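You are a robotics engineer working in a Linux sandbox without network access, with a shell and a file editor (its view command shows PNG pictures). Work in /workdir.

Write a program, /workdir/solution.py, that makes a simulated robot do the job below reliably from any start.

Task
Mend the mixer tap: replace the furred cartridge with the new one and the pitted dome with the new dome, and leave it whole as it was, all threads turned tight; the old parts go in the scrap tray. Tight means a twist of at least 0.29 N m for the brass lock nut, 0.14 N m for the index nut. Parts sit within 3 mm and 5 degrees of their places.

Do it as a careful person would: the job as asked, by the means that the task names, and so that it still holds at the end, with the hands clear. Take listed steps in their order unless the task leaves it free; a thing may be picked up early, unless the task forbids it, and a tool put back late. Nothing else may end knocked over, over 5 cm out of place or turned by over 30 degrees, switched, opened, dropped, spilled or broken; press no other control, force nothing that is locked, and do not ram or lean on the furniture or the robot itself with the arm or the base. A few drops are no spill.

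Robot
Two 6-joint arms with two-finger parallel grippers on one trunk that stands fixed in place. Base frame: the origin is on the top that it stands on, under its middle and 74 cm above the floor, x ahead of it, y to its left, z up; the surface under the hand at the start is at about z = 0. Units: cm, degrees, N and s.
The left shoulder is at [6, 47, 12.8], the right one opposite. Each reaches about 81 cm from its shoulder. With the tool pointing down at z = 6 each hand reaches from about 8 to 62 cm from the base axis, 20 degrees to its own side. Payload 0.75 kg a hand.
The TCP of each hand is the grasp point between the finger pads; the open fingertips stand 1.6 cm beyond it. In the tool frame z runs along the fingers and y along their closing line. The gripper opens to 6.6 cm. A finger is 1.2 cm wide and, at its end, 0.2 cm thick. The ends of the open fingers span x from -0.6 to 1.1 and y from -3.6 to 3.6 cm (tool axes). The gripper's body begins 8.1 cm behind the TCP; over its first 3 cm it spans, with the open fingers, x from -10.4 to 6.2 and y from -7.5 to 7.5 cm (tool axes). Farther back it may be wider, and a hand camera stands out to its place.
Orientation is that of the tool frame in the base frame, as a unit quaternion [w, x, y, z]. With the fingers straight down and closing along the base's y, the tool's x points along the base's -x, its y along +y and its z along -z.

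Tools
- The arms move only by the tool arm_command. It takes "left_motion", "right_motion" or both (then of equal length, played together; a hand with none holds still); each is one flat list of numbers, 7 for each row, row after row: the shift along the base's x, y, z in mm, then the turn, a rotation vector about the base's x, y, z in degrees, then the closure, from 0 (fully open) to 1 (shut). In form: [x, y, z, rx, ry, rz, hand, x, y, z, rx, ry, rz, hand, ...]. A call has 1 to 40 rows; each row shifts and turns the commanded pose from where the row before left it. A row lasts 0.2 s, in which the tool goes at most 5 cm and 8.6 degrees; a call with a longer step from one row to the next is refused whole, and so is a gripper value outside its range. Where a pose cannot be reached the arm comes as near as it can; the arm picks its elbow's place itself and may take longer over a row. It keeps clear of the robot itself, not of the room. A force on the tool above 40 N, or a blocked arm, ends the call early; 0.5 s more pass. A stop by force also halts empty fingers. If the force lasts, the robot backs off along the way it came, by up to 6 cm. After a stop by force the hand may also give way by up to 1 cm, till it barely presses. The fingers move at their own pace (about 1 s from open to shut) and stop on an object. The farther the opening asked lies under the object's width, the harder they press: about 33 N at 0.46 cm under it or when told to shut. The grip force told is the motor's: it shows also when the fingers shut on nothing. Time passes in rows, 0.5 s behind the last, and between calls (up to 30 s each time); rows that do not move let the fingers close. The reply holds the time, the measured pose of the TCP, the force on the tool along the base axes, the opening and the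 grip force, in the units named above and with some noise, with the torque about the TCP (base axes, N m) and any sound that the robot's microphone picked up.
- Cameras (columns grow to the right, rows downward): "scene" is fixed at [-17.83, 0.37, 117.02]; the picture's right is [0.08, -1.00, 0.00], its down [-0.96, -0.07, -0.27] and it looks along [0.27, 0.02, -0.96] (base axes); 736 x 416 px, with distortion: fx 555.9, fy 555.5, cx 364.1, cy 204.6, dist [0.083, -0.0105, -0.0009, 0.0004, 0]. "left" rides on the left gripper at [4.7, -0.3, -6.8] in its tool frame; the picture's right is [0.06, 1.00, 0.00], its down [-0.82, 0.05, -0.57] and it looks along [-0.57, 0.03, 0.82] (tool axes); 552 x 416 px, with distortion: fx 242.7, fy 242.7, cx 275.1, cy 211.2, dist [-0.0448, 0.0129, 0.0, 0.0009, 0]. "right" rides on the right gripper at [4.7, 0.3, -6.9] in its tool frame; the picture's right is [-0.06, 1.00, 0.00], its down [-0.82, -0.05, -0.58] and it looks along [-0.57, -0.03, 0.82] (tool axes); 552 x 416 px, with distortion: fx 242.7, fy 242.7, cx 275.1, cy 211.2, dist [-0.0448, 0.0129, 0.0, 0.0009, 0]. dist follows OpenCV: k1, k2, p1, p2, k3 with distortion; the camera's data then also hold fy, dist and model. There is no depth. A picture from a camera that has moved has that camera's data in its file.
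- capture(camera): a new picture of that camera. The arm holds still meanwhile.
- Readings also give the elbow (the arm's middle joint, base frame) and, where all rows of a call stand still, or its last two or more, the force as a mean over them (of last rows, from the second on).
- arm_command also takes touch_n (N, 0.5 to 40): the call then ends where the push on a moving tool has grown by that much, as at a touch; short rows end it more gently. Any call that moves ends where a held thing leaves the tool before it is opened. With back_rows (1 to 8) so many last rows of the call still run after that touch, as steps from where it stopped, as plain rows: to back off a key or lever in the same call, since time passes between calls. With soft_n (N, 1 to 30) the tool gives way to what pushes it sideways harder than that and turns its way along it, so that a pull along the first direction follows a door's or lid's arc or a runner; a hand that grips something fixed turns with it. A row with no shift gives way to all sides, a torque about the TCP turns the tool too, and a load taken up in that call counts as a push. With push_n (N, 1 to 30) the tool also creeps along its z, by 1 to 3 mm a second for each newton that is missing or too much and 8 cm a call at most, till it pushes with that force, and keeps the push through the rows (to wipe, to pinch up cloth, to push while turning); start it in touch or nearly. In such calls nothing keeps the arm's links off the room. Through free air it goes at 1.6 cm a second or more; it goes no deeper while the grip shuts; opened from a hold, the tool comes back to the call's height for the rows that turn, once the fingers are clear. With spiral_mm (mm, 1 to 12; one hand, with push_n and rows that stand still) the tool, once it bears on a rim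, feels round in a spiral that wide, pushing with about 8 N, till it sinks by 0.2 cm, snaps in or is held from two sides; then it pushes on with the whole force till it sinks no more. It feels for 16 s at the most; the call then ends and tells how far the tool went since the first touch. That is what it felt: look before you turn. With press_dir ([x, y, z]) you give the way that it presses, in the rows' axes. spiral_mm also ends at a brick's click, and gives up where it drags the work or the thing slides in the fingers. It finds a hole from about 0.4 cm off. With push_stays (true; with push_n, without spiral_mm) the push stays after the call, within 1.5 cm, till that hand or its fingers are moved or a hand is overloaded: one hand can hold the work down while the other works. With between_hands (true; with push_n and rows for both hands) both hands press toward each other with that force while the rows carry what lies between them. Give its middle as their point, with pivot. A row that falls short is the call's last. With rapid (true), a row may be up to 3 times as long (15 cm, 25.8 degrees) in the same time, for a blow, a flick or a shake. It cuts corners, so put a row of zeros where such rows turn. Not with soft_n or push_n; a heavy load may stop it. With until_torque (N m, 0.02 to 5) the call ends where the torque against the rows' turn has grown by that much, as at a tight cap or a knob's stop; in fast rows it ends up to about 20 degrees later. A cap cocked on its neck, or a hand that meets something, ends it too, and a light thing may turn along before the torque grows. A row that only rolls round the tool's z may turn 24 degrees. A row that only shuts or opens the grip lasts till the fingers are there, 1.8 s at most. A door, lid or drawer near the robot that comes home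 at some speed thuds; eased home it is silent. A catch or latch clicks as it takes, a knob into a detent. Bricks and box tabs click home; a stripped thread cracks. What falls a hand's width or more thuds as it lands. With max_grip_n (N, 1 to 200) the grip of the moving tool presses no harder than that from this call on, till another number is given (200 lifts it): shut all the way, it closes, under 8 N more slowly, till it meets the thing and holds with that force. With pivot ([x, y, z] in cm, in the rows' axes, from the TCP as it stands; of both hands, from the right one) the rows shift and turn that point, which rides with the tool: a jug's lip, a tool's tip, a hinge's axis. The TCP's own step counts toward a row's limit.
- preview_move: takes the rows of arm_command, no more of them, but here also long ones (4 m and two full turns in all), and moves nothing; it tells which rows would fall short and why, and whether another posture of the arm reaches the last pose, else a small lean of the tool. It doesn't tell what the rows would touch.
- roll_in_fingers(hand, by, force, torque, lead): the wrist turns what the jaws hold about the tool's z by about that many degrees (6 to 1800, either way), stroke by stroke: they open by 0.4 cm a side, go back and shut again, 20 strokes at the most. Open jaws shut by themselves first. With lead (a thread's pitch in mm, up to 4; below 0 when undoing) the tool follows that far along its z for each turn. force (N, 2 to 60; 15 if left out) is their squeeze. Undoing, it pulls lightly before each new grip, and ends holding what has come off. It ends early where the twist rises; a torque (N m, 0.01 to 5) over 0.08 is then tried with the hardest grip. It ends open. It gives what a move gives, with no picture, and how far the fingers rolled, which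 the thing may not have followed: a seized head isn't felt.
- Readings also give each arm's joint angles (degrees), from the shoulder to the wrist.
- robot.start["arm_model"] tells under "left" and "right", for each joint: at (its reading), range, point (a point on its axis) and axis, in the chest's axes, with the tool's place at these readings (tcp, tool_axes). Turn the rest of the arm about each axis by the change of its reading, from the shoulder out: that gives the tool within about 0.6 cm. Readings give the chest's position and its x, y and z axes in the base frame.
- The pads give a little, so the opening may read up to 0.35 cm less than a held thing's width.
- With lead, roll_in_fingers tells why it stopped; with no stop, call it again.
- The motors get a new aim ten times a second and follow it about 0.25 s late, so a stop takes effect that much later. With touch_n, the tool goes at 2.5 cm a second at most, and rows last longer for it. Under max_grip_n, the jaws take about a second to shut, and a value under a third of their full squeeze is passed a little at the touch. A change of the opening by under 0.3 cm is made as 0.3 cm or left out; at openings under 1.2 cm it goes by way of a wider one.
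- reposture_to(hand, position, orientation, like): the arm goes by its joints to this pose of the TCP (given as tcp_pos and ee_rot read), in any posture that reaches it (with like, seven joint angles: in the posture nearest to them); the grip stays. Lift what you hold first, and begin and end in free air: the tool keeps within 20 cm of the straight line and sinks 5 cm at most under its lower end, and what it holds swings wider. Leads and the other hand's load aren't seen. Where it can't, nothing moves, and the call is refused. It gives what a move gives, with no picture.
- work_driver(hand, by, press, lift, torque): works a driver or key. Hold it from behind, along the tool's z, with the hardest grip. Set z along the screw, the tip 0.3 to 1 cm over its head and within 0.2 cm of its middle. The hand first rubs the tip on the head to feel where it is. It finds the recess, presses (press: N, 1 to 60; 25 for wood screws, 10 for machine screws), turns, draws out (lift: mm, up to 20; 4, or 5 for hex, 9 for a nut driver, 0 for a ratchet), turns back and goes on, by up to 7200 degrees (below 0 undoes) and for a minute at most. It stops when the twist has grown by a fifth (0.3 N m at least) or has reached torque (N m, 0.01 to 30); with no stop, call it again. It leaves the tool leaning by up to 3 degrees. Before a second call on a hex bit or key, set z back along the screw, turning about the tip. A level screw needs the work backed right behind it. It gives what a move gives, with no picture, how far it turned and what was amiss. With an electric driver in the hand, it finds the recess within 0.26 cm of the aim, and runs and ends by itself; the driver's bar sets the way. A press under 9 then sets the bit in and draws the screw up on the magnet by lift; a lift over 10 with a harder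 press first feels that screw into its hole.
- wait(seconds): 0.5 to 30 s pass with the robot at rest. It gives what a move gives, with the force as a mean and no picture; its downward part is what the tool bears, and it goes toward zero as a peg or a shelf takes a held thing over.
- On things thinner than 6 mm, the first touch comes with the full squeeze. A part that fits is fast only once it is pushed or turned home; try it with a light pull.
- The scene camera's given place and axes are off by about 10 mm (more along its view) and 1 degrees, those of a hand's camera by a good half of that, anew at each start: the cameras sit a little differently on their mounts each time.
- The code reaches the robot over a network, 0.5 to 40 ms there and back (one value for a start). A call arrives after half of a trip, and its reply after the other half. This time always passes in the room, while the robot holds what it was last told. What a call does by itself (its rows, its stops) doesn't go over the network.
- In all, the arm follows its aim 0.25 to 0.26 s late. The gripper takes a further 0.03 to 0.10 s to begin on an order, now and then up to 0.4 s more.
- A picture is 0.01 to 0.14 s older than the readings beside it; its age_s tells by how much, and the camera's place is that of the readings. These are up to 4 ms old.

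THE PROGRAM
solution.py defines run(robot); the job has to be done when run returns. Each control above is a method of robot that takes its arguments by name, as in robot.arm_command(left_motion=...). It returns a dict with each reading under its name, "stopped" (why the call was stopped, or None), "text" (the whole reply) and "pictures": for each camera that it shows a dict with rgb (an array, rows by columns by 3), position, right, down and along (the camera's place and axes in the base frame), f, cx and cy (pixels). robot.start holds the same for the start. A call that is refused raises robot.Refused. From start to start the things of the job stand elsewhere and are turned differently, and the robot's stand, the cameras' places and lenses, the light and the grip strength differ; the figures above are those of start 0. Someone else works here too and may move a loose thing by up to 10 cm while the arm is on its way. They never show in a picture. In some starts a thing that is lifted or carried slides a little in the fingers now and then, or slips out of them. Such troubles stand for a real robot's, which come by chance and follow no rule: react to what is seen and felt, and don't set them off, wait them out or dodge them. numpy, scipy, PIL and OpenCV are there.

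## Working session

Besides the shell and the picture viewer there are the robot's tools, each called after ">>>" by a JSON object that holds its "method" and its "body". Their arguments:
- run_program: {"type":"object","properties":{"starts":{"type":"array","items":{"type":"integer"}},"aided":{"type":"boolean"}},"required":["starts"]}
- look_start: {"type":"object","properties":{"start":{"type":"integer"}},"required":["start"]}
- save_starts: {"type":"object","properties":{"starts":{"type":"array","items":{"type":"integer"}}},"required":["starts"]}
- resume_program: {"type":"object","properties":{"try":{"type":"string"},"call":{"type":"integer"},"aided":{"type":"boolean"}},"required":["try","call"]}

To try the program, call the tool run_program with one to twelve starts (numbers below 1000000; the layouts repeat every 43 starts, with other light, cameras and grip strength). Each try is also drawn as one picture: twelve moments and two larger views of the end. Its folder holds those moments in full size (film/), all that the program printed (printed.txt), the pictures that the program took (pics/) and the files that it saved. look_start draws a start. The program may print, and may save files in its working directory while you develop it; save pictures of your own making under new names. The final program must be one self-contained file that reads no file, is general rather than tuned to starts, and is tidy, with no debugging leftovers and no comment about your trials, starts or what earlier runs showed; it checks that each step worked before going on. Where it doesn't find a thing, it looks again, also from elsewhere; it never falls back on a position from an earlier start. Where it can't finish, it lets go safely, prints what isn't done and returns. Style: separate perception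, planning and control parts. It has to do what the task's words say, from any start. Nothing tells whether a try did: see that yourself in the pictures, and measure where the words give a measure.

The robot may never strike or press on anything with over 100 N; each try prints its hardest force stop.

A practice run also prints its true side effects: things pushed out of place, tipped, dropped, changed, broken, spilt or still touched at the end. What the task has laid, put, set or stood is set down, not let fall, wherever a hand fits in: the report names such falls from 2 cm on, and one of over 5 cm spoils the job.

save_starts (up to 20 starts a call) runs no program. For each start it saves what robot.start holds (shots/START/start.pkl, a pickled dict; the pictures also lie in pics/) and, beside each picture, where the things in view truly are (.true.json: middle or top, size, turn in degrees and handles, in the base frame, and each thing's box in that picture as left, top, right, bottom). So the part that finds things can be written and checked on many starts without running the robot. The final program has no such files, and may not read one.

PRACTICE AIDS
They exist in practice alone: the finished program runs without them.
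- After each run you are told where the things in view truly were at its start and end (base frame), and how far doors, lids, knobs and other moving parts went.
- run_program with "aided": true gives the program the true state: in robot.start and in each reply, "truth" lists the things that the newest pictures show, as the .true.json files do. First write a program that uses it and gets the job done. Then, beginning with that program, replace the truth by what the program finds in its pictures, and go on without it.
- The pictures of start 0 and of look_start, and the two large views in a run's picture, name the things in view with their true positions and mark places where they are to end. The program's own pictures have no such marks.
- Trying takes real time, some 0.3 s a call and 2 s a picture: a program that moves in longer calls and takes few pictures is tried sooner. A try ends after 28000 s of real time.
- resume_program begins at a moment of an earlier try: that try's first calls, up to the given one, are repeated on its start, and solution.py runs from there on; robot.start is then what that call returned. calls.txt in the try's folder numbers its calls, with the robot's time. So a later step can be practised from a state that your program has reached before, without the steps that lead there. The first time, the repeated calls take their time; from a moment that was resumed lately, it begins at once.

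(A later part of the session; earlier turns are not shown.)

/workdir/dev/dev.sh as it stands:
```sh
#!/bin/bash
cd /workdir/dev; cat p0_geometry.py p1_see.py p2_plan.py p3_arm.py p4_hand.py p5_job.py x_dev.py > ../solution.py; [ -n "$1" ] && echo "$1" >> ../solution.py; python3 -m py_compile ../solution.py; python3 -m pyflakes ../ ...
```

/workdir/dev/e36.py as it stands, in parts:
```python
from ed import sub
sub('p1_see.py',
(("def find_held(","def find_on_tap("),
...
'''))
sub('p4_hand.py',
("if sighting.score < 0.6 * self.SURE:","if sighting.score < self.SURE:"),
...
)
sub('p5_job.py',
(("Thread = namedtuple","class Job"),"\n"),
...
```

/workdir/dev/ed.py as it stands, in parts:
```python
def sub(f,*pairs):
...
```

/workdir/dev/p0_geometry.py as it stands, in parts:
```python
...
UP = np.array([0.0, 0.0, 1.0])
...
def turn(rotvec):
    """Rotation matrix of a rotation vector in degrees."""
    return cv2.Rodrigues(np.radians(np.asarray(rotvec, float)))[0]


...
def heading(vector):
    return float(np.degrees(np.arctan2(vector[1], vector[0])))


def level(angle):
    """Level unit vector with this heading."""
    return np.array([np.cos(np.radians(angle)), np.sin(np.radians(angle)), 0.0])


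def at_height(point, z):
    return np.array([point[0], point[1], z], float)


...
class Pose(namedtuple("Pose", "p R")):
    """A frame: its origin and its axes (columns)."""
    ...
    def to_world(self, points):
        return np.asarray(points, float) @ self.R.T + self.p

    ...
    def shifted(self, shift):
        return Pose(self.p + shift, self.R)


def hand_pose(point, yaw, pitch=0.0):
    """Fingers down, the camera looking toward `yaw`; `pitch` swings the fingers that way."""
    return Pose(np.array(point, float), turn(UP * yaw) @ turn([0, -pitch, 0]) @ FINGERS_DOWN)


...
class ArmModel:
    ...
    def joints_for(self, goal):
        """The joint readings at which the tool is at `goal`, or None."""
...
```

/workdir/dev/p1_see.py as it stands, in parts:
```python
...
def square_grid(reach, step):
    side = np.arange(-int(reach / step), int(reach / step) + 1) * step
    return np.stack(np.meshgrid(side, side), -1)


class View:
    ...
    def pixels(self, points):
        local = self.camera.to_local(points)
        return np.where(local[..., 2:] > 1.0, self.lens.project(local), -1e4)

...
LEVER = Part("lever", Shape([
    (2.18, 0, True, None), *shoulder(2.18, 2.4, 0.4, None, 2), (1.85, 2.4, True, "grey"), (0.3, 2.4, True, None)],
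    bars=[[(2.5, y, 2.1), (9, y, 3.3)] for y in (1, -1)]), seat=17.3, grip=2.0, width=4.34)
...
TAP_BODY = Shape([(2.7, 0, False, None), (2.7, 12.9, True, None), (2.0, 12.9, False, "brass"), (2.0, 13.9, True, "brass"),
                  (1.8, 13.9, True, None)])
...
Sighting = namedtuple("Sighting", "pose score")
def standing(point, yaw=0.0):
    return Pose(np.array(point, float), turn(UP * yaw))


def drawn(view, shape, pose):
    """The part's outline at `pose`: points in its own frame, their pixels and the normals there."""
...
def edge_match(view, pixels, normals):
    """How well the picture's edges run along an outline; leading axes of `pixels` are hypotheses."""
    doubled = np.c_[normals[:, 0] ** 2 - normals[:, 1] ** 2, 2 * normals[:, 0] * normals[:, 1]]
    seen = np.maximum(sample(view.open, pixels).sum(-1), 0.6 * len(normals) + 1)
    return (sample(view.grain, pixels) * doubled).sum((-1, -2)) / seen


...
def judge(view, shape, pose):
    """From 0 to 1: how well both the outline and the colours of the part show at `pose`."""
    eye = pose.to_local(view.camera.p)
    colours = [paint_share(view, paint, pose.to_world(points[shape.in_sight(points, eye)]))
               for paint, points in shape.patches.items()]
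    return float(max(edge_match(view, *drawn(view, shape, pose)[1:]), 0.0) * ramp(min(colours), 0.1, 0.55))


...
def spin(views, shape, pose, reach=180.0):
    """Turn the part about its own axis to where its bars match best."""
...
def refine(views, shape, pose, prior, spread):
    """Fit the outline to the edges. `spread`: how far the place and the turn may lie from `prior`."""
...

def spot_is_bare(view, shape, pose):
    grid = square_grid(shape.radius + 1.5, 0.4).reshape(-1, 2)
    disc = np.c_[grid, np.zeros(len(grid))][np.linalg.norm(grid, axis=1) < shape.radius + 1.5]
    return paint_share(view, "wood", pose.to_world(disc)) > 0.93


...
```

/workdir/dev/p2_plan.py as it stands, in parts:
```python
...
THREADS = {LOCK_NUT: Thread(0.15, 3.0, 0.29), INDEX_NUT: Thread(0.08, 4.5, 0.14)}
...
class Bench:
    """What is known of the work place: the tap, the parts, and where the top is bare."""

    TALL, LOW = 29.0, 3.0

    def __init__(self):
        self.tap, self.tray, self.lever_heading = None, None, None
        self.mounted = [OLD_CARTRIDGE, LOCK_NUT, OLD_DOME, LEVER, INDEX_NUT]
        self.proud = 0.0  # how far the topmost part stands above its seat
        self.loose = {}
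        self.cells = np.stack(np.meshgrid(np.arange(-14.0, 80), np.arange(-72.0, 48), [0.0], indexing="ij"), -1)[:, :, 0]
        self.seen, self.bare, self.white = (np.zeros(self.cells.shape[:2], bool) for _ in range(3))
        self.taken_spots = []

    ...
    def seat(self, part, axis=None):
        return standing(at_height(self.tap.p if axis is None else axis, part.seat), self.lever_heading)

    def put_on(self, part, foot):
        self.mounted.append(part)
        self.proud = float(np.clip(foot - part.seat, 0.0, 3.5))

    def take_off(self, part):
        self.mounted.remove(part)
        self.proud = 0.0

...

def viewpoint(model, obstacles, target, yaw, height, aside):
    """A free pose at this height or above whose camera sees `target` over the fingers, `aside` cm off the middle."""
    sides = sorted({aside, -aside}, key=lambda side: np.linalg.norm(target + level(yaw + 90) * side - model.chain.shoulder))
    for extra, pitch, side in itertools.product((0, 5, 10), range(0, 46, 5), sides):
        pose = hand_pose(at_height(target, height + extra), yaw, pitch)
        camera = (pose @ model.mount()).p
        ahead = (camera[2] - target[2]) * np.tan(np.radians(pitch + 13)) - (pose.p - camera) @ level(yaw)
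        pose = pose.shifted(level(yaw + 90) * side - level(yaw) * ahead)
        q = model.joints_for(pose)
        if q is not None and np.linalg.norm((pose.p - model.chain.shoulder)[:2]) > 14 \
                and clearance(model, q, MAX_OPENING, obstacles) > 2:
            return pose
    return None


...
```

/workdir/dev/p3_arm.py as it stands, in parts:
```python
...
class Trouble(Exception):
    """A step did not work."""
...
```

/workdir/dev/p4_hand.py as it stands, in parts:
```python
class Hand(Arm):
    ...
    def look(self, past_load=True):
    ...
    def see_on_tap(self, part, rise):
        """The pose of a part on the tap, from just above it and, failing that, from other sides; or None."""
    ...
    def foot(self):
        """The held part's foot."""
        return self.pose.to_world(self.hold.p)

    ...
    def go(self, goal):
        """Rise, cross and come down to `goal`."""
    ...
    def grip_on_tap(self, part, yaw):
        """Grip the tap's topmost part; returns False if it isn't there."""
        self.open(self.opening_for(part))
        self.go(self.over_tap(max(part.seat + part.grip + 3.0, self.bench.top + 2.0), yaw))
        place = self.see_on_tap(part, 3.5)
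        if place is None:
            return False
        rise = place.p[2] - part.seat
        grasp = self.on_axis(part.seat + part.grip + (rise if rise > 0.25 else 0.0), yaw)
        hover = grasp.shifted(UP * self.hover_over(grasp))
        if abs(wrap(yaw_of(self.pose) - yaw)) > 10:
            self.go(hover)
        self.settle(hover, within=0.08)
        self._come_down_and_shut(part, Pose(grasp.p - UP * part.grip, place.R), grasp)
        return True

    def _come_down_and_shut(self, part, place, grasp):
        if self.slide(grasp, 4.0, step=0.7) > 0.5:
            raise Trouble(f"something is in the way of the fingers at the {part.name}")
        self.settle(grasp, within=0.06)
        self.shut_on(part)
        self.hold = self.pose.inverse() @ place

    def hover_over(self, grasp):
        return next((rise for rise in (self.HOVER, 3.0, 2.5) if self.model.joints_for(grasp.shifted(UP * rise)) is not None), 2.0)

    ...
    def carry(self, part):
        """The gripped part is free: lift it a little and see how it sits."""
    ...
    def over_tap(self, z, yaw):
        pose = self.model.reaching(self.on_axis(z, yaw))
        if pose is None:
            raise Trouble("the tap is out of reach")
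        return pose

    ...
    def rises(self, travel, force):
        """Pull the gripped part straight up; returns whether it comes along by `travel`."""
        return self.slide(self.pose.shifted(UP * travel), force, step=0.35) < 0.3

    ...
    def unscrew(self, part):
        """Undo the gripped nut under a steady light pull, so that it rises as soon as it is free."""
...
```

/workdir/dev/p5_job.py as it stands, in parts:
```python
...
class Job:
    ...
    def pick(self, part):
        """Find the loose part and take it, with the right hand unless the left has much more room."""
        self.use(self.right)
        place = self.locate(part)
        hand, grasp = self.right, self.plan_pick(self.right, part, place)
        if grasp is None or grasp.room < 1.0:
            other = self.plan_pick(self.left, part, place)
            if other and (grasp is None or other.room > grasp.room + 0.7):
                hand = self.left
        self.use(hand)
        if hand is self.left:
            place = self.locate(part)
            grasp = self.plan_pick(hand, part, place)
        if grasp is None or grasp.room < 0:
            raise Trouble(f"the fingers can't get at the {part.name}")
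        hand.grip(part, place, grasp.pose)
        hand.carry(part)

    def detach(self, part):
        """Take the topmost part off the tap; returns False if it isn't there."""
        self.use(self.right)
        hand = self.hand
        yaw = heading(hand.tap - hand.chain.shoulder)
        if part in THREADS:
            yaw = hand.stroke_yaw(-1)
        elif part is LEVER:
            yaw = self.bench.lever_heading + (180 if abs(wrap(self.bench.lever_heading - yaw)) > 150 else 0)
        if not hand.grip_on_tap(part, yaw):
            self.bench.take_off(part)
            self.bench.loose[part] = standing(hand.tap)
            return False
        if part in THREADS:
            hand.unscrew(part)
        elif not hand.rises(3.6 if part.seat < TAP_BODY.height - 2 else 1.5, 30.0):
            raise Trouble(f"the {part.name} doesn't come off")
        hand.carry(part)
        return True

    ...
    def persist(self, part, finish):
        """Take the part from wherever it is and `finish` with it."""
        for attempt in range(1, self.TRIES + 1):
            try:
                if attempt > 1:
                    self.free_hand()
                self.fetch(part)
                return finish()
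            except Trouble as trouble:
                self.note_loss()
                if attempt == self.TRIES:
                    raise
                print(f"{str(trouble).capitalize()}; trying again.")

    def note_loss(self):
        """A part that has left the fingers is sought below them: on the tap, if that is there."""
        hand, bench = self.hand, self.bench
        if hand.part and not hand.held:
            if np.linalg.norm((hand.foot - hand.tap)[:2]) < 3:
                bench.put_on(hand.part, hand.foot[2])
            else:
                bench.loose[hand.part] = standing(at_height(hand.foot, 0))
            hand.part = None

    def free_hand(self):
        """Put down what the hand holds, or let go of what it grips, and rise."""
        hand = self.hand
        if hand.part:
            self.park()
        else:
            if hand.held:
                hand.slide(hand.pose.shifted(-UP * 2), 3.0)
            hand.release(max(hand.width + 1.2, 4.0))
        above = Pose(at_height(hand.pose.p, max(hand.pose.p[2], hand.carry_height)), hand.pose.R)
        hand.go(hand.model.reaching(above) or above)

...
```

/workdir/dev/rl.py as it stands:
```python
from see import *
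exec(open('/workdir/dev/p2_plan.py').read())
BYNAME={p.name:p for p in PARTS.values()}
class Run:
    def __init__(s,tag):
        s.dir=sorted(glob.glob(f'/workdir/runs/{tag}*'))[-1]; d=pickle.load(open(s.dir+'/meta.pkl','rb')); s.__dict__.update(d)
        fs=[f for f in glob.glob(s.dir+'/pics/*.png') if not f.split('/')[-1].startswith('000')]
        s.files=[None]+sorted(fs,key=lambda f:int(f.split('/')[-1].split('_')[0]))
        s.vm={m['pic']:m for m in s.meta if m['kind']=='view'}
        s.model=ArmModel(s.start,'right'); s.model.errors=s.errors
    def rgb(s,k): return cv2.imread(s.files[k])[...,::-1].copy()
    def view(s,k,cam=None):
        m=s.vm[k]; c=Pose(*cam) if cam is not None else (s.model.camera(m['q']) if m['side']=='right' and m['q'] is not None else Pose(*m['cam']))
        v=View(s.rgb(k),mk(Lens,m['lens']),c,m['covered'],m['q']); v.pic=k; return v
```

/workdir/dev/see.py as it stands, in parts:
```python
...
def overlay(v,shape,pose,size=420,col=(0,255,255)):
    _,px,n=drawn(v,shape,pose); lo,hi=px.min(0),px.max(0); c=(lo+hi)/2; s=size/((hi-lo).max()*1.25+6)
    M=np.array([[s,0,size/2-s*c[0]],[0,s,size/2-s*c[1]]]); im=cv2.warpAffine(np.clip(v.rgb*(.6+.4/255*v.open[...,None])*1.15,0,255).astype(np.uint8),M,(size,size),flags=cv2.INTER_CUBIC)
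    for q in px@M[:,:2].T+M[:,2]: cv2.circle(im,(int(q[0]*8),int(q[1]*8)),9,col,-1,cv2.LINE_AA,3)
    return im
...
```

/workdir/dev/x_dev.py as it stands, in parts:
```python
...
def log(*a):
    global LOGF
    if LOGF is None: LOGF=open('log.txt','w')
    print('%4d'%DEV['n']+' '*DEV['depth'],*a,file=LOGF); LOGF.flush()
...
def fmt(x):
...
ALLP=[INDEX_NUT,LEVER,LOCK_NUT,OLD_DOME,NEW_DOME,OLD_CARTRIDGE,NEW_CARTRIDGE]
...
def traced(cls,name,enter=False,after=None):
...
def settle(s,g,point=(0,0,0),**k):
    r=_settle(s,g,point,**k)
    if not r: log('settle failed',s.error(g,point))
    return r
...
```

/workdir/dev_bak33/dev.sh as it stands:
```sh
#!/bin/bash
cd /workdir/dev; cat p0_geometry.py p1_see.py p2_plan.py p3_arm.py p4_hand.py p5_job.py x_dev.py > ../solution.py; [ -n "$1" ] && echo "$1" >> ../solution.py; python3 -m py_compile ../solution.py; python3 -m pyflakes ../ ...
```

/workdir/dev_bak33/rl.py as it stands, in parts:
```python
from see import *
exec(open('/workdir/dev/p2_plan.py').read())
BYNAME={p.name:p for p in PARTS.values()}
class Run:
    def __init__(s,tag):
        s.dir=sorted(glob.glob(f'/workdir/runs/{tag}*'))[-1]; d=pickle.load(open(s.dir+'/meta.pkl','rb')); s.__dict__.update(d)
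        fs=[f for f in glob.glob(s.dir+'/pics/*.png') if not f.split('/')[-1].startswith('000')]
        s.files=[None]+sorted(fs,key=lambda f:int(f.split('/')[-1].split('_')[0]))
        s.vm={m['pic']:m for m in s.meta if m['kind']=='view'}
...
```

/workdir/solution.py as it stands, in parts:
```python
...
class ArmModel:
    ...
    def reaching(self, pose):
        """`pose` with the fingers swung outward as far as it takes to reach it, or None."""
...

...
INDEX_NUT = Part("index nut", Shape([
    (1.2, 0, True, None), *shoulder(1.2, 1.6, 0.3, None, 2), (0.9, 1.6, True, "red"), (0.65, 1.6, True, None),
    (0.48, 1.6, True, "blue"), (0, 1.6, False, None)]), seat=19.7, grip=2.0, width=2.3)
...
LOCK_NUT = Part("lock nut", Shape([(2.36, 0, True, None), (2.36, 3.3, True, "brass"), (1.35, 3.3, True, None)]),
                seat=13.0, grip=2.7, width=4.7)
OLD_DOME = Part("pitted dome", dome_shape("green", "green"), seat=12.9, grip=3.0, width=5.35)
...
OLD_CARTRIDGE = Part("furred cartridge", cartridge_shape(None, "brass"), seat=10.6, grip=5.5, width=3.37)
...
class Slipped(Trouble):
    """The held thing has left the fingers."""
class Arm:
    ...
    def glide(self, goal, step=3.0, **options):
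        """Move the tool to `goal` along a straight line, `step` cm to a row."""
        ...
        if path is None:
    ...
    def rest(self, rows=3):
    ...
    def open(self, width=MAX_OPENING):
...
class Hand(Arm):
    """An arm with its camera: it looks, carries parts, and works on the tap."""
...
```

View /workdir/dev/view/b.png

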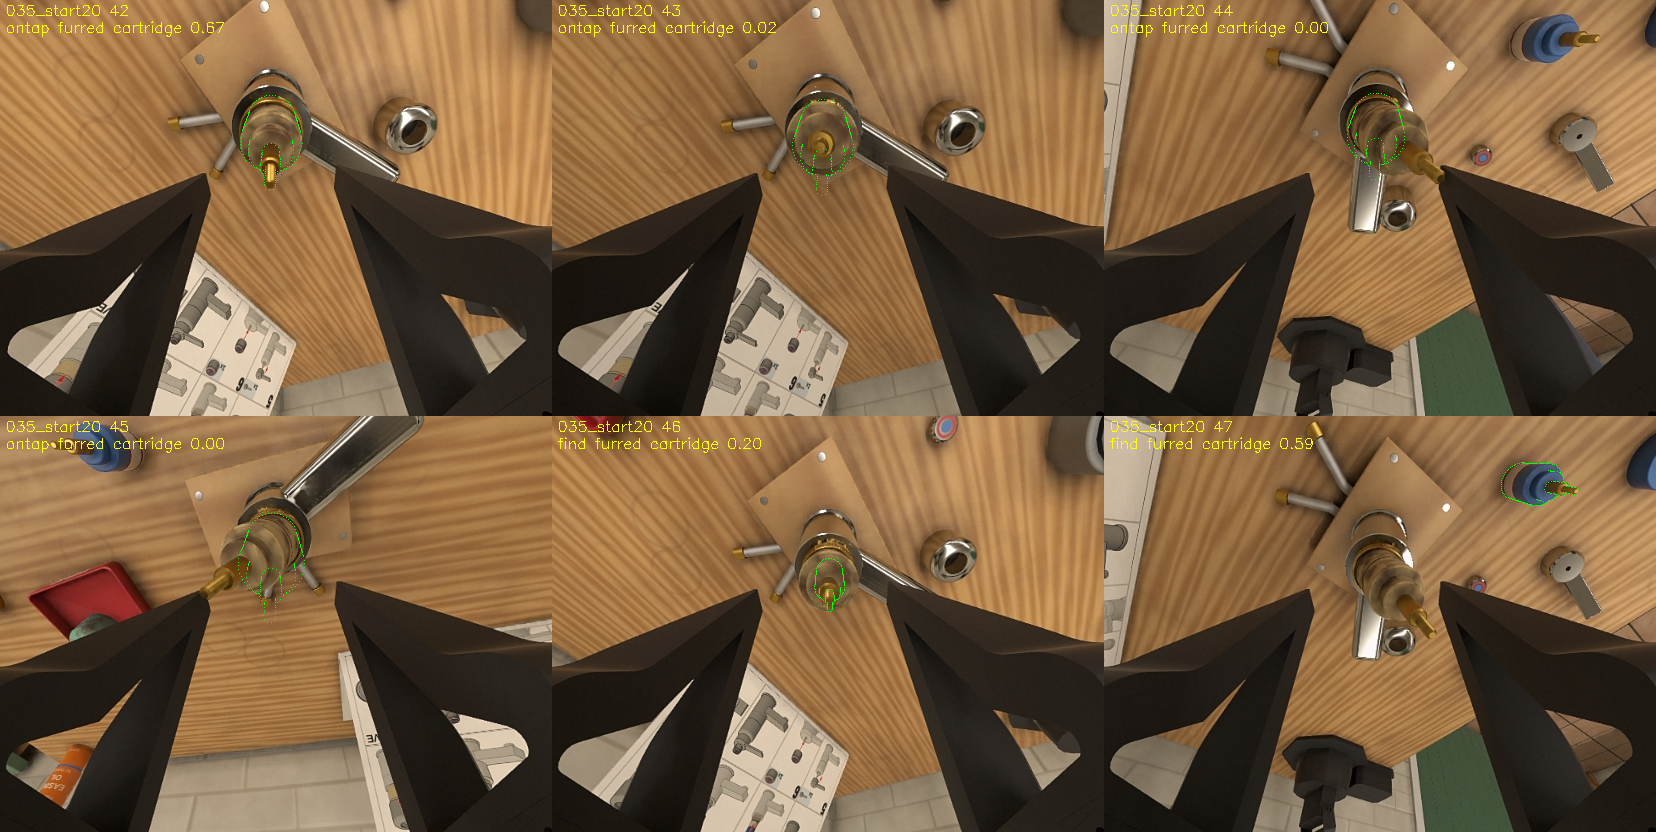

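```bash
cd /workdir/runs; for d in 036_start2[489] 036_start31 036_start32; do echo $d; n=$(grep -A8 "detach furred" $d/log.txt | grep "close 30" | head -1 | awk '{print $1}'); awk -v n=$n '$1>=n && $1<=n+22' $d/steps.txt | grep -E "rises|carry" | sed -E 's/^([0-9]+) r ([^ ]*) \[([^]]*)\].*F \[([^]]*)\].* w ([0-9.]+).*/\1 \3 | \4 | \5/' | awk '{printf "%s/%s ", $4, $8} END {print ""}'; done
```

```text
036_start24
16.2/-13.2 16.45/-12.3 16.55/-11.3 16.68/-11.9 16.91/-9.2 17.1/-12.5 17.2/-11.4 17.42/-12.2 17.61/-12.5 17.99/-13.1 18.46/-11.5 18.78/-11.4 20.33/-4.3 20.77/-3.3 
036_start28
16.04/-8.1 16.12/-4.8 16.28/-10.3 16.35/-6.7 16.4/-9.7 16.62/-9.4 16.91/-10.7 17.38/-9.9 17.56/-10. 17.74/-10.4 18.18/-7.5 18.68/-9.9 19.2/-4.4 20.04/-3.6 19.91/-4. 
036_start29
16.62/-11.2 16.9/-10.6 17.02/-8.3 17.55/-11.8 17.92/-11.4 17.97/-12. 18.43/-11.8 18.69/-10.4 19.18/-11.2 19.96/-3.5 20.46/-4. 
036_start31
16.17/-11.4 16.31/-12.5 16.37/-11.9 16.6/-13.1 16.68/-8.8 17.03/-11.8 17.28/-13.3 17.4/-12.3 17.64/-12.2 18.18/-10.4 18.4/-12.3 18.85/-11.9 20.41/-4. 20.57/-4.7 
036_start32
16.47/-10. 16.69/-6.7 16.91/-10.3 17.05/-10.9 17.45/-11.1 17.57/-10.4 18./-10.8 18.47/-10.9 18.7/-10.2 19.64/-4.3 20.04/-3.6 
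```

```bash
cd /workdir/dev; cat ed.py; python3 - <<'E'
from ed import sub
sub('p1_see.py',('''def spot_is_bare(''','''def find_leaning(views, shape, near):
    """The sighting, in all these views together, of a part that leans with its foot about at the pose `near`."""
    step = min(45.0 / max(shape.height, 2 * shape.radius), 10.0)
    tilts = [(x, y, 0) for x, y in square_grid(5 * step, step).reshape(-1, 2) if np.hypot(x, y) < 5.1 * step]
    shifts = np.array([(x, y, z) for x, y in square_grid(1.0, 0.2).reshape(-1, 2) for z in np.arange(-1.4, 0.9, 0.2)])
    options = []
    for tilt in tilts:
        pose, matches = Pose(near.p, turn(tilt) @ near.R), 0.0
        for view in views:
            points, _, normals = (some[::3] for some in drawn(view, shape, pose))
            matches += edge_match(view, view.pixels(pose.to_world(points) + shifts[:, None]), normals)
        options.append((matches.max(), pose.shifted(shifts[matches.argmax()])))
    sightings = []
    for _, pose in sorted(options, key=lambda option: -option[0])[:6]:
        pose = spin(views, shape, pose) if len(shape.bars) else pose
        for _ in range(2):
            pose = refine(views, shape, pose, pose, [0.5, 0.5, 0.5, step, step, 5 if len(shape.bars) else 0])
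        sightings.append(Sighting(pose, np.mean([judge(view, shape, pose) for view in views])))
    return max(sightings, key=lambda sighting: sighting.score)


def spot_is_bare('''))
E
cat > t8.py <<'E'
from rl import *
import sys,time
R=Run(sys.argv[1]); part=[p for n,p in BYNAME.items() if sys.argv[2] in n][0]; z=float(sys.argv[3]); ims=[]
for ks in sys.argv[4:]:
    vs=[R.view(int(k)) for k in ks.split(',')]; t=time.time()
    s=find_leaning(vs,part.shape,standing(at_height(R.tap,z),120))
    a=s.pose.R[:,2]; print(ks,s.pose.p,'tap',R.tap,'tilt %.1f dir %.0f'%(np.degrees(np.arccos(a[2])),heading(a)),'score %.2f'%s.score,[round(judge(v,part.shape,s.pose),2) for v in vs],'mid',s.pose.to_world(UP*part.shape.height/2),'%.1fs'%(time.time()-t),[t for t in R.vm[vs[0].pic]['truth'] if part.name in t['name']])
    ims.append(np.hstack([overlay(v,part.shape,s.pose,360) for v in vs]))
cv2.imwrite('view/b.png',np.vstack(ims)[...,::-1])
E
python3 t8.py 035_start20 furred 13.9 43,44,45 46,47,48; python3 t8.py 035_start20 "new cart" 13.9 43,44,45;  python3 t8.py 035_start20 furred 13.9 43,44,45 46,47,48
```

```text
def sub(f,*pairs):
    s=open(f).read()
    for a,b in pairs:
        if isinstance(a,tuple):
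            i=s.index(a[0]); j=s.index(a[1],i) if a[1] else len(s); s=s[:i]+b+s[j:]
        else:
            assert a in s,(f,a); s=s.replace(a,b)
    open(f,'w').write(s)
43,44,45 [28.93 -4.22 12.93] tap [28.86 -4.37  0.  ] tilt 15.3 dir -120 score 0.63 [0.59, 0.62, 0.67] mid [28.27 -5.36 17.76] 2.3s [{'name': 'furred cartridge', 'centre': [28.4, -6.0, 17.9], 'size': [3.5, 3.5, 10.0], 'yaw': -174.0, 'tilt': 16, 'foot_top_z': [12.4, 23.4]}]
46,47,48 [28.99 -4.26 12.99] tap [28.86 -4.37  0.  ] tilt 15.1 dir -123 score 0.43 [0.63, 0.59, 0.08] mid [28.27 -5.34 17.82] 2.2s [{'name': 'furred cartridge', 'centre': [28.4, -6.0, 17.9], 'size': [3.5, 3.5, 10.0], 'yaw': -174.0, 'tilt': 15, 'foot_top_z': [12.4, 23.4]}]
43,44,45 [28.98 -4.22 12.94] tap [28.86 -4.37  0.  ] tilt 15.5 dir -122 score 0.00 [0.0, 0.0, 0.0] mid [28.28 -5.36 17.76] 2.4s [{'name': 'new cartridge', 'centre': [20.1, -18.5, 5.0], 'size': [3.5, 3.5, 10.0], 'yaw': 63.0, 'tilt': 0, 'foot_top_z': [0.0, 10.0]}]
43,44,45 [28.93 -4.22 12.93] tap [28.86 -4.37  0.  ] tilt 15.3 dir -120 score 0.63 [0.59, 0.62, 0.67] mid [28.27 -5.36 17.76] 2.3s [{'name': 'furred cartridge', 'centre': [28.4, -6.0, 17.9], 'size': [3.5, 3.5, 10.0], 'yaw': -174.0, 'tilt': 16, 'foot_top_z': [12.4, 23.4]}]
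46,47,48 [28.99 -4.26 12.99] tap [28.86 -4.37  0.  ] tilt 15.1 dir -123 score 0.43 [0.63, 0.59, 0.08] mid [28.27 -5.34 17.82] 2.3s [{'name': 'furred cartridge', 'centre': [28.4, -6.0, 17.9], 'size': [3.5, 3.5, 10.0], 'yaw': -174.0, 'tilt': 15, 'foot_top_z': [12.4, 23.4]}]
```

View /workdir/dev/view/b.png

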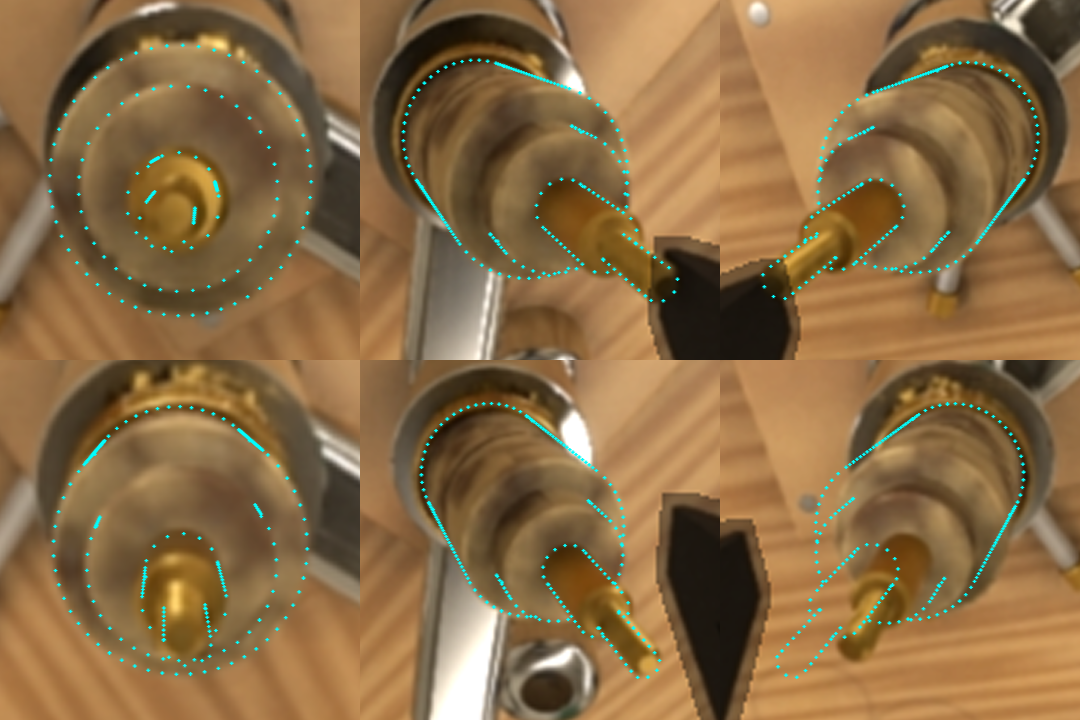

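```bash
cd /workdir/dev; python3 - <<'E'
import sys; sys.path.insert(0,'.')
from rl import *
R=Run('035_start20')
for k in (46,47,48,49,50,70): print(k,R.vm[k]['tool'][0],[(t['centre'],t['tilt']) for t in R.vm[k]['truth'] if 'furred' in t['name']])
E
python3 - <<'E'
from ed import sub
sub('p1_see.py',
('''def find_leaning(views, shape, near):
    """The sighting, in all these views together, of a part that leans with its foot about at the pose `near`."""''',
'''def find_leaning(views, shape, seat, rise):
    """The best sighting, in all views together, of a part that leans on the tap at most `rise` above its seat."""'''),
("for z in np.arange(-1.4, 0.9, 0.2)])","for z in np.arange(0, rise, 0.2)])"),
("Pose(near.p, turn(tilt) @ near.R), 0.0","Pose(seat.p, turn(tilt) @ seat.R), 0.0"))
sub('p2_plan.py',
('''def viewpoint(''','''def leaning_grasp(model, part, place):
    """A grasp whose fingers close across the way the part leans, and the part's pose between them; or None."""
    axis = place.R[:, 2]
    contact = place.to_world(UP * (part.grip - 1.0))
    way = heading(place.R[:, 0] if part is LEVER else axis)
    for share, yaw in itertools.product((1.0, 0.5, 0.0), (way, way + 180)):
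        lean = np.degrees(np.arctan2(-axis @ level(yaw), axis[2]))
        grasp = hand_pose(contact, yaw, share * lean)
        grasp = grasp.shifted(-grasp.R[:, 2])
        if all(model.joints_for(grasp.shifted(UP * rise)) is not None for rise in (0.0, 2.5)):
            squared = turn(-level(yaw + 90) * lean) @ turn(UP * heading(place.R[:, 0]))
            return grasp, Pose(contact - squared[:, 2] * (part.grip - 1.0), squared)
    return None


def viewpoint('''),
('''    TALL, LOW = 29.0, 3.0
''','''    TALL, LOW = 29.0, 3.0
    MOST_PROUD = 3.5
'''),
("np.clip(foot - part.seat, 0.0, 3.5)","np.clip(foot - part.seat, 0.0, self.MOST_PROUD)"))
sub('p4_hand.py',
("place = self.see_on_tap(part, 3.5)","place = self.see_on_tap(part, Bench.MOST_PROUD)"),
('''    def _come_down_and_shut(''','''    def grip_leaning(self, part):
        """Grip a part that has come to lean on the tap; returns False if none is to be seen."""
        views = []
        for turned in (-70, 0, 70):
            self.go(self.over_tap(self.bench.top + 2.6, heading(self.tap - self.chain.shoulder) + turned))
            views.append(self.look())
        sighting = find_leaning(views, part.shape, self.bench.seat(part, self.tap), Bench.MOST_PROUD + 0.8)
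        if sighting.score < self.SURE:
            return False
        plan = leaning_grasp(self.model, part, sighting.pose)
        if plan is None:
            raise Trouble(f"the fingers can't get at the {part.name}")
        grasp, place = plan
        hover = grasp.shifted(UP * self.hover_over(grasp))
        self.go(hover)
        self.settle(hover, within=0.08)
        self._come_down_and_shut(part, place, grasp)
        return True

    def _come_down_and_shut('''))
sub('p5_job.py',
(('''        if not hand.grip_on_tap(part, yaw):''','''        hand.carry(part)
        return True'''),'''        upright = hand.grip_on_tap(part, yaw)
        if not (upright or hand.grip_leaning(part)):
            self.bench.take_off(part)
            self.bench.loose[part] = standing(hand.tap)
            return False
        if upright and part in THREADS:
            hand.unscrew(part)
        elif not hand.rises(max(1.5, TAP_BODY.height + 0.3 - hand.foot[2]), 30.0):
            raise Trouble(f"the {part.name} doesn't come off")
'''),
("self.note_loss()\n","self.note_loss(part)\n"),
(('''    def note_loss(self):''','''    def free_hand('''),'''    def note_loss(self, part):
        """A part that has left the fingers is sought below them: on the tap, if that is there."""
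        hand, bench = self.hand, self.bench
        if hand.part and not hand.held:
            if np.linalg.norm((hand.foot - hand.tap)[:2]) < 3:
                bench.put_on(hand.part, hand.foot[2])
            else:
                bench.loose[hand.part] = standing(at_height(hand.foot, 0))
            hand.part = None
        if part in bench.mounted:
            bench.proud = Bench.MOST_PROUD

'''))
E
grep -n "proud" p*.py
```

```text
46 [27.89 -6.4  23.96] [([28.4, -6.0, 17.9], 15)]
47 [30.33 -6.05 24.04] [([28.4, -6.0, 17.9], 15)]
48 [26.77 -4.01 24.01] [([28.3, -5.5, 18.0], 11)]
49 [ 31.9  -32.08  35.06] [([28.3, -5.5, 18.0], 11)]
50 [ 21.11 -20.96  34.91] [([28.3, -5.5, 18.0], 11)]
70 [ 35.98 -12.77  24.08] [([28.3, -5.5, 18.0], 11)]
p2_plan.py:50:        self.proud = 0.0  # how far the topmost part stands above its seat
p2_plan.py:67:        self.proud = float(np.clip(foot - part.seat, 0.0, self.MOST_PROUD))
p2_plan.py:71:        self.proud = 0.0
p2_plan.py:76:        return max([TAP_BODY.height] + tops) + self.proud
p4_hand.py:367:        above = Pose(at_height(self.pose.p, part.seat + self.bench.proud + part.grip + 3.0), self.pose.R)
p4_hand.py:375:        above = seated.shifted(UP * (self.bench.proud + 1.5))
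p4_hand.py:382:        self.bench.proud = 0.0
p5_job.py:259:        self.bench.proud = 0.0
p5_job.py:266:        seen = hand.see_on_tap(part, bench.proud + 1.5)
p5_job.py:270:        bench.proud = rise if rise > 0.28 else 0.0
p5_job.py:273:        return not bench.proud and (part is not LEVER or "snap" in hand.heard)
p5_job.py:309:            bench.proud = Bench.MOST_PROUD
```

```bash
cd /workdir/dev; cat >> x_dev.py <<'E'
traced(Hand,'grip_leaning',True)
_lean=find_leaning
def find_leaning(views,shape,seat,rise):
    r=_lean(views,shape,seat,rise); a=r.pose.R[:,2]; part=next(p for p in ALLP if p.shape is shape)
    log('find_leaning',[v.pic for v in views],fmt(r),'tilt %.0f dir %.0f'%(np.degrees(np.arccos(a[2])),heading(a)),'mid',r.pose.to_world(UP*shape.height/2),[(t['centre'],t['tilt']) for t in DEV['truth'] or [] if part.name in t['name']]); return r
_carry=Hand.carry
def carry(s,part):
    done=DEV.setdefault('dropped',set())
    if part.name in globals().get('DROP',()) and part not in done and part in s.bench.mounted:
        done.add(part); rng=np.random.default_rng(int(os.getcwd().split('start')[-1])*100+ALLP.index(part))
        lo,hi={INDEX_NUT:(1.2,3.2),LEVER:(2,4),OLD_DOME:(3,4.8),LOCK_NUT:(3,4.8),OLD_CARTRIDGE:(3.6,5.2)}[part]
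        z=part.seat+rng.uniform(lo,hi); off=level(rng.uniform(0,360))*rng.uniform(0.05,0.35)
        s.part=part; s.bench.take_off(part)
        goal=s.pose.shifted(at_height(s.tap+off,z)-s.foot); goal=s.model.reaching(goal)
        s.glide(goal,0.6); s.settle(goal); log('DROP',part.name,'foot',s.foot-s.tap)
        s.open(min(6.6,part.width+1.0)); s.rest(4); raise Slipped('test drop')
    return _carry(s,part)
Hand.carry=carry
E
./dev.sh 'NSTEPS=6; DROP=("index nut","lever","pitted dome","lock nut","furred cartridge")'; tail -2 ../solution.py
```

```text
Hand.carry=carry
NSTEPS=6; DROP=("index nut","lever","pitted dome","lock nut","furred cartridge")
```

>>> {"method": "run_program", "body": {"starts": [0,12,36,39,40,41,20,5], "aided": true}}

```text
start 0: the program ran to its end; ended at 717 s after 642 calls; force stops 0; side effects: none; picture: runs/037_start0/film.png
truly, at the start (base frame, cm): new cartridge middle [7.4, -9.0, 5.0], turned -125.0 degrees; new dome middle [33.2, -14.1, 2.2], turned -94.0 degrees; tap lever middle [17.3, -2.0, 19.0], turned -150.0 degrees; index nut middle [19.0, -5.0, 20.5], turned -150.0 degrees; pitted dome middle [19.0, -5.0, 15.1], turned -150.0 degrees; mixer scrap top [26.5, -38.0, 0.4], turned -91.0 degrees; tap leaflet middle [41.9, 30.2, 13.3], turned -86.0 degrees; scrap tray middle [26.5, -38.0, 1.3], turned -91.0 degrees; large float middle [0.0, -29.0, 1.3], turned -79.0 degrees
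truly, at the end (base frame, cm): new cartridge middle [7.4, -9.0, 5.0], turned -125.0 degrees; new dome middle [33.2, -14.1, 2.2], turned -94.0 degrees; brass lock nut middle [26.1, -23.8, 1.7], turned -14.0 degrees; tap lever middle [43.0, -23.1, 1.7], turned 122.0 degrees; index nut middle [16.0, -23.6, 0.8], turned -39.0 degrees; furred cartridge middle [23.4, -34.7, 5.4], turned -152.0 degrees; pitted dome middle [28.4, -40.3, 2.6], turned 170.0 degrees; mixer scrap top [26.5, -38.0, 0.4], turned -91.0 degrees; tap leaflet middle [41.9, 30.2, 13.3], turned -86.0 degrees; scrap tray middle [26.5, -38.0, 1.3], turned -91.0 degrees; easing oil cap middle [61.0, -63.0, 15.2], turned -103.0 degrees; tap grease lid middle [59.0, -50.0, 4.2], turned -86.0 degrees; tap grease tub middle [59.0, -50.0, 2.4], turned -86.0 degrees
Test drop; trying again.
Test drop; trying again.
Test drop; trying again.
Test drop; trying again.
Test drop; trying again.
The tap is mended.

start 12: the program ran to its end; ended at 637 s after 524 calls; force stops 0; side effects: none; picture: runs/037_start12/film.png
truly, at the start (base frame, cm): new cartridge middle [19.9, -21.7, 5.0], turned -28.0 degrees; new dome middle [41.1, -22.1, 2.2], turned 114.0 degrees; tap lever middle [27.3, -2.0, 19.0], turned -150.0 degrees; index nut middle [29.0, -5.0, 20.5], turned -150.0 degrees; pitted dome middle [29.0, -5.0, 15.1], turned -150.0 degrees; mixer scrap top [24.1, -38.1, 0.4], turned -68.0 degrees; scrap tray middle [24.1, -38.1, 1.3], turned -68.0 degrees; large float middle [10.0, -29.0, 1.3], turned -79.0 degrees; tap leaflet middle [50.6, 15.5, 13.3], turned -88.0 degrees
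truly, at the end (base frame, cm): new cartridge middle [19.9, -21.7, 5.0], turned -28.0 degrees; new dome middle [41.1, -22.1, 2.2], turned 114.0 degrees; tap lever middle [27.3, -2.0, 19.0], turned -150.0 degrees; index nut middle [34.7, -0.3, 1.2], turned 99.0 degrees; pitted dome middle [29.0, -5.0, 15.1], turned -150.0 degrees; mixer scrap top [24.1, -38.1, 0.4], turned -68.0 degrees; scrap tray middle [24.1, -38.1, 1.3], turned -68.0 degrees; large float middle [10.0, -29.0, 1.3], turned -79.0 degrees; tap leaflet middle [50.6, 15.5, 13.3], turned -88.0 degrees
Test drop; trying again.
The index nut is not to be seen; trying again.
The index nut is not to be seen; trying again.
The index nut is not to be seen; trying again.
Stopped: the index nut is not to be seen. Not done: taking off the index nut, taking off the lever, scrapping the pitted dome, taking off the lock nut, scrapping the furred cartridge.

start 36: the program ran to its end; ended at 814 s after 717 calls; force stops 0; side effects: none; picture: runs/037_start36/film.png
truly, at the start (base frame, cm): new cartridge middle [24.1, -12.5, 5.0], turned -162.0 degrees; new dome middle [41.9, -0.7, 2.2], turned -167.0 degrees; tap lever middle [17.3, 3.0, 19.0], turned -150.0 degrees; index nut middle [19.0, 0.0, 20.5], turned -150.0 degrees; pitted dome middle [19.0, 0.0, 15.1], turned -150.0 degrees; mixer scrap top [13.2, -26.3, 0.4], turned -76.0 degrees; tap leaflet middle [40.1, 38.6, 13.3], turned -103.0 degrees; scrap tray middle [13.2, -26.3, 1.3], turned -76.0 degrees; tap grease lid middle [59.0, -45.0, 4.2], turned -86.0 degrees; large float middle [0.0, -24.0, 1.3], turned -79.0 degrees
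truly, at the end (base frame, cm): new cartridge middle [24.1, -12.5, 5.0], turned -162.0 degrees; new dome middle [41.9, -0.7, 2.2], turned -167.0 degrees; brass lock nut middle [46.2, -26.6, 1.7], turned -18.0 degrees; tap lever middle [32.6, -25.2, 1.7], turned 132.0 degrees; index nut middle [36.2, -13.6, 0.8], turned -21.0 degrees; furred cartridge middle [15.4, -22.5, 5.4], turned -133.0 degrees; pitted dome middle [11.6, -28.9, 2.6], turned -168.0 degrees; tap leaflet middle [40.1, 38.6, 13.3], turned -103.0 degrees; easing oil cap middle [61.0, -58.0, 15.2], turned -103.0 degrees; tap grease lid middle [59.0, -45.0, 4.2], turned -86.0 degrees; easing oil can middle [61.0, -58.0, 8.0], turned -103.0 degrees; tap grease tub middle [59.0, -45.0, 2.4], turned -86.0 degrees; scrap tray middle [13.2, -26.3, 1.3], turned -76.0 degrees
Test drop; trying again.
Test drop; trying again.
Test drop; trying again.
Test drop; trying again.
The part left the fingers; trying again.
Test drop; trying again.
The tap is mended.

start 39: the program ran to its end; ended at 599 s after 481 calls; force stops 0; side effects: none; picture: runs/037_start39/film.png
truly, at the start (base frame, cm): new cartridge middle [39.3, -4.2, 5.0], turned -111.0 degrees; new dome middle [19.3, -14.5, 2.2], turned -105.0 degrees; tap lever middle [12.3, 3.0, 19.0], turned -150.0 degrees; index nut middle [14.0, 0.0, 20.5], turned -150.0 degrees; pitted dome middle [14.0, 0.0, 15.1], turned -150.0 degrees; mixer scrap top [17.3, -27.2, 0.4], turned 95.0 degrees; tap leaflet middle [37.4, 37.1, 13.3], turned -83.0 degrees; scrap tray middle [17.3, -27.2, 1.3], turned 95.0 degrees; tap grease lid middle [54.0, -45.0, 4.2], turned -86.0 degrees
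truly, at the end (base frame, cm): new cartridge middle [39.3, -4.2, 5.0], turned -111.0 degrees; new dome middle [18.9, -17.4, 2.2], turned -97.0 degrees; tap lever middle [12.3, 3.0, 19.0], turned -150.0 degrees; index nut middle [25.5, -10.9, 0.8], turned 126.0 degrees; pitted dome middle [14.0, 0.0, 15.1], turned -150.0 degrees; mixer scrap top [17.3, -27.3, 0.4], turned 95.0 degrees; tap leaflet middle [37.4, 37.1, 13.3], turned -83.0 degrees; easing oil cap middle [56.0, -58.0, 15.2], turned -103.0 degrees; tap grease lid middle [54.0, -45.0, 4.2], turned -86.0 degrees; easing oil can middle [56.0, -58.0, 8.0], turned -103.0 degrees; tap grease tub middle [54.0, -45.0, 2.4], turned -86.0 degrees; scrap tray middle [17.3, -27.3, 1.3], turned 95.0 degrees
Test drop; trying again.
The index nut is not to be seen; trying again.
The index nut is not to be seen; trying again.
The index nut is not to be seen; trying again.
Stopped: the index nut is not to be seen. Not done: taking off the index nut, taking off the lever, scrapping the pitted dome, taking off the lock nut, scrapping the furred cartridge.

start 40: the program ran to its end; ended at 986 s after 848 calls; force stops 0; side effects: mixer worn was dropped, not set down; picture: runs/037_start40/film.png
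truly, at the start (base frame, cm): new cartridge middle [43.9, -16.6, 5.0], turned 129.0 degrees; new dome middle [11.1, -6.4, 2.2], turned -102.0 degrees; tap lever middle [22.3, 3.0, 19.0], turned -150.0 degrees; index nut middle [24.0, 0.0, 20.5], turned -150.0 degrees; pitted dome middle [24.0, 0.0, 15.1], turned -150.0 degrees; mixer scrap top [19.7, -26.7, 0.4], turned -112.0 degrees; scrap tray middle [19.7, -26.7, 1.3], turned -112.0 degrees; tap leaflet middle [51.2, 33.7, 13.3], turned -71.0 degrees; large float middle [5.0, -24.0, 1.3], turned -79.0 degrees
truly, at the end (base frame, cm): new cartridge middle [43.9, -16.6, 5.0], turned 129.0 degrees; new dome middle [11.1, -6.4, 2.2], turned -102.0 degrees; brass lock nut middle [33.1, -16.3, 1.7], turned -15.0 degrees; tap lever middle [49.9, -28.5, 1.7], turned 112.0 degrees; index nut middle [36.8, -26.5, 0.8], turned -62.0 degrees; furred cartridge middle [25.0, -13.2, 1.8], turned -5.0 degrees; pitted dome middle [20.9, -29.4, 2.6], turned 157.0 degrees; mixer scrap top [19.7, -26.7, 0.4], turned -112.0 degrees; tap leaflet middle [51.2, 33.7, 13.3], turned -71.0 degrees; scrap tray middle [19.7, -26.7, 1.3], turned -112.0 degrees; easing oil cap middle [66.0, -58.0, 15.2], turned -103.0 degrees
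Test drop; trying again.
Test drop; trying again.
Test drop; trying again.
Test drop; trying again.
Test drop; trying again.
The furred cartridge is not where it was; trying again.
The furred cartridge is not to be seen; trying again.
The furred cartridge is not to be seen; trying again.
Stopped: the furred cartridge is not to be seen. Not done: scrapping the furred cartridge.

start 41: the program ran to its end; ended at 754 s after 688 calls; force stops 0; side effects: none; picture: runs/037_start41/film.png
truly, at the start (base frame, cm): new cartridge middle [21.8, -14.9, 5.0], turned -109.0 degrees; new dome middle [47.3, -13.8, 2.2], turned -57.0 degrees; tap lever middle [22.3, 3.0, 19.0], turned -150.0 degrees; index nut middle [24.0, 0.0, 20.5], turned -150.0 degrees; pitted dome middle [24.0, 0.0, 15.1], turned -150.0 degrees; mixer scrap top [21.5, -28.2, 0.4], turned -114.0 degrees; tap leaflet middle [40.6, 40.4, 13.3], turned -94.0 degrees; scrap tray middle [21.5, -28.2, 1.3], turned -114.0 degrees; large float middle [5.0, -24.0, 1.3], turned -79.0 degrees
truly, at the end (base frame, cm): new cartridge middle [21.8, -14.9, 5.0], turned -109.0 degrees; new dome middle [47.3, -13.8, 2.2], turned -57.0 degrees; brass lock nut middle [35.2, -16.9, 1.7], turned -11.0 degrees; tap lever middle [42.2, -27.4, 1.7], turned 116.0 degrees; index nut middle [10.1, -11.7, 0.8], turned 40.0 degrees; furred cartridge middle [19.9, -25.2, 5.4], turned -133.0 degrees; pitted dome middle [22.7, -31.1, 2.6], turned 156.0 degrees; mixer scrap top [21.5, -28.2, 0.4], turned -114.0 degrees; tap leaflet middle [40.6, 40.4, 13.3], turned -94.0 degrees; scrap tray middle [21.5, -28.2, 1.3], turned -114.0 degrees; easing oil cap middle [66.0, -58.0, 15.2], turned -103.0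 degrees
Test drop; trying again.
Test drop; trying again.
Test drop; trying again.
Test drop; trying again.
Test drop; trying again.
The fingers don't hold the furred cartridge; trying again.
The tap is mended.

start 20: the program ran to its end; ended at 839 s after 744 calls; force stops 0; side effects: none; picture: runs/037_start20/film.png
truly, at the start (base frame, cm): new cartridge middle [20.1, -18.5, 5.0], turned 63.0 degrees; new dome middle [18.0, 5.0, 2.2], turned 131.0 degrees; tap lever middle [27.3, -2.0, 19.0], turned -150.0 degrees; index nut middle [29.0, -5.0, 20.5], turned -150.0 degrees; pitted dome middle [29.0, -5.0, 15.1], turned -150.0 degrees; mixer scrap top [37.1, -32.2, 0.4], turned -85.0 degrees; scrap tray middle [37.1, -32.2, 1.3], turned -85.0 degrees; large float middle [10.0, -29.0, 1.3], turned -79.0 degrees
truly, at the end (base frame, cm): new cartridge middle [20.1, -18.5, 5.0], turned 63.0 degrees; new dome middle [18.0, 5.0, 2.2], turned 131.0 degrees; brass lock nut middle [30.7, -48.6, 1.7], turned -50.0 degrees; tap lever middle [3.7, -15.8, 1.7], turned -101.0 degrees; index nut middle [14.2, -7.4, 0.8], turned 46.0 degrees; furred cartridge middle [33.6, -29.4, 5.4], turned 100.0 degrees; pitted dome middle [39.2, -34.3, 2.6], turned -166.0 degrees; mixer scrap top [37.2, -32.2, 0.4], turned -85.0 degrees; scrap tray middle [37.2, -32.2, 1.3], turned -85.0 degrees; large float middle [10.0, -29.0, 1.3], turned -79.0 degrees
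Test drop; trying again.
Test drop; trying again.
The lever meets something before it stands; trying again.
Test drop; trying again.
Test drop; trying again.
Test drop; trying again.
The tap is mended.

start 5: the program ran to its end; ended at 805 s after 715 calls; force stops 0; side effects: none; picture: runs/037_start5/film.png
truly, at the start (base frame, cm): new cartridge middle [14.2, -2.5, 5.0], turned -118.0 degrees; new dome middle [39.3, -8.5, 2.2], turned -95.0 degrees; tap lever middle [22.3, 3.0, 19.0], turned -150.0 degrees; index nut middle [24.0, 0.0, 20.5], turned -150.0 degrees; pitted dome middle [24.0, 0.0, 15.1], turned -150.0 degrees; mixer scrap top [20.2, -24.7, 0.4], turned -51.0 degrees; scrap tray middle [20.2, -24.7, 1.3], turned -51.0 degrees; tap leaflet middle [53.5, 33.7, 13.3], turned -99.0 degrees; large float middle [5.0, -24.0, 1.3], turned -79.0 degrees
truly, at the end (base frame, cm): new cartridge middle [14.2, -2.5, 5.0], turned -118.0 degrees; new dome middle [39.3, -8.5, 2.2], turned -95.0 degrees; brass lock nut middle [9.9, -12.8, 1.7], turned 36.0 degrees; tap lever middle [49.2, -25.0, 1.7], turned 118.0 degrees; index nut middle [37.1, -20.7, 0.8], turned 53.0 degrees; furred cartridge middle [20.6, -20.1, 5.4], turned -33.0 degrees; pitted dome middle [19.8, -27.5, 2.6], turned -142.0 degrees; mixer scrap top [20.2, -24.7, 0.4], turned -51.0 degrees; tap leaflet middle [53.5, 33.7, 13.3], turned -99.0 degrees; easing oil cap middle [66.0, -58.0, 15.2], turned -103.0 degrees; scrap tray middle [20.2, -24.7, 1.3], turned -51.0 degrees
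Test drop; trying again.
Test drop; trying again.
Test drop; trying again.
Test drop; trying again.
Test drop; trying again.
The tap is mended.
```

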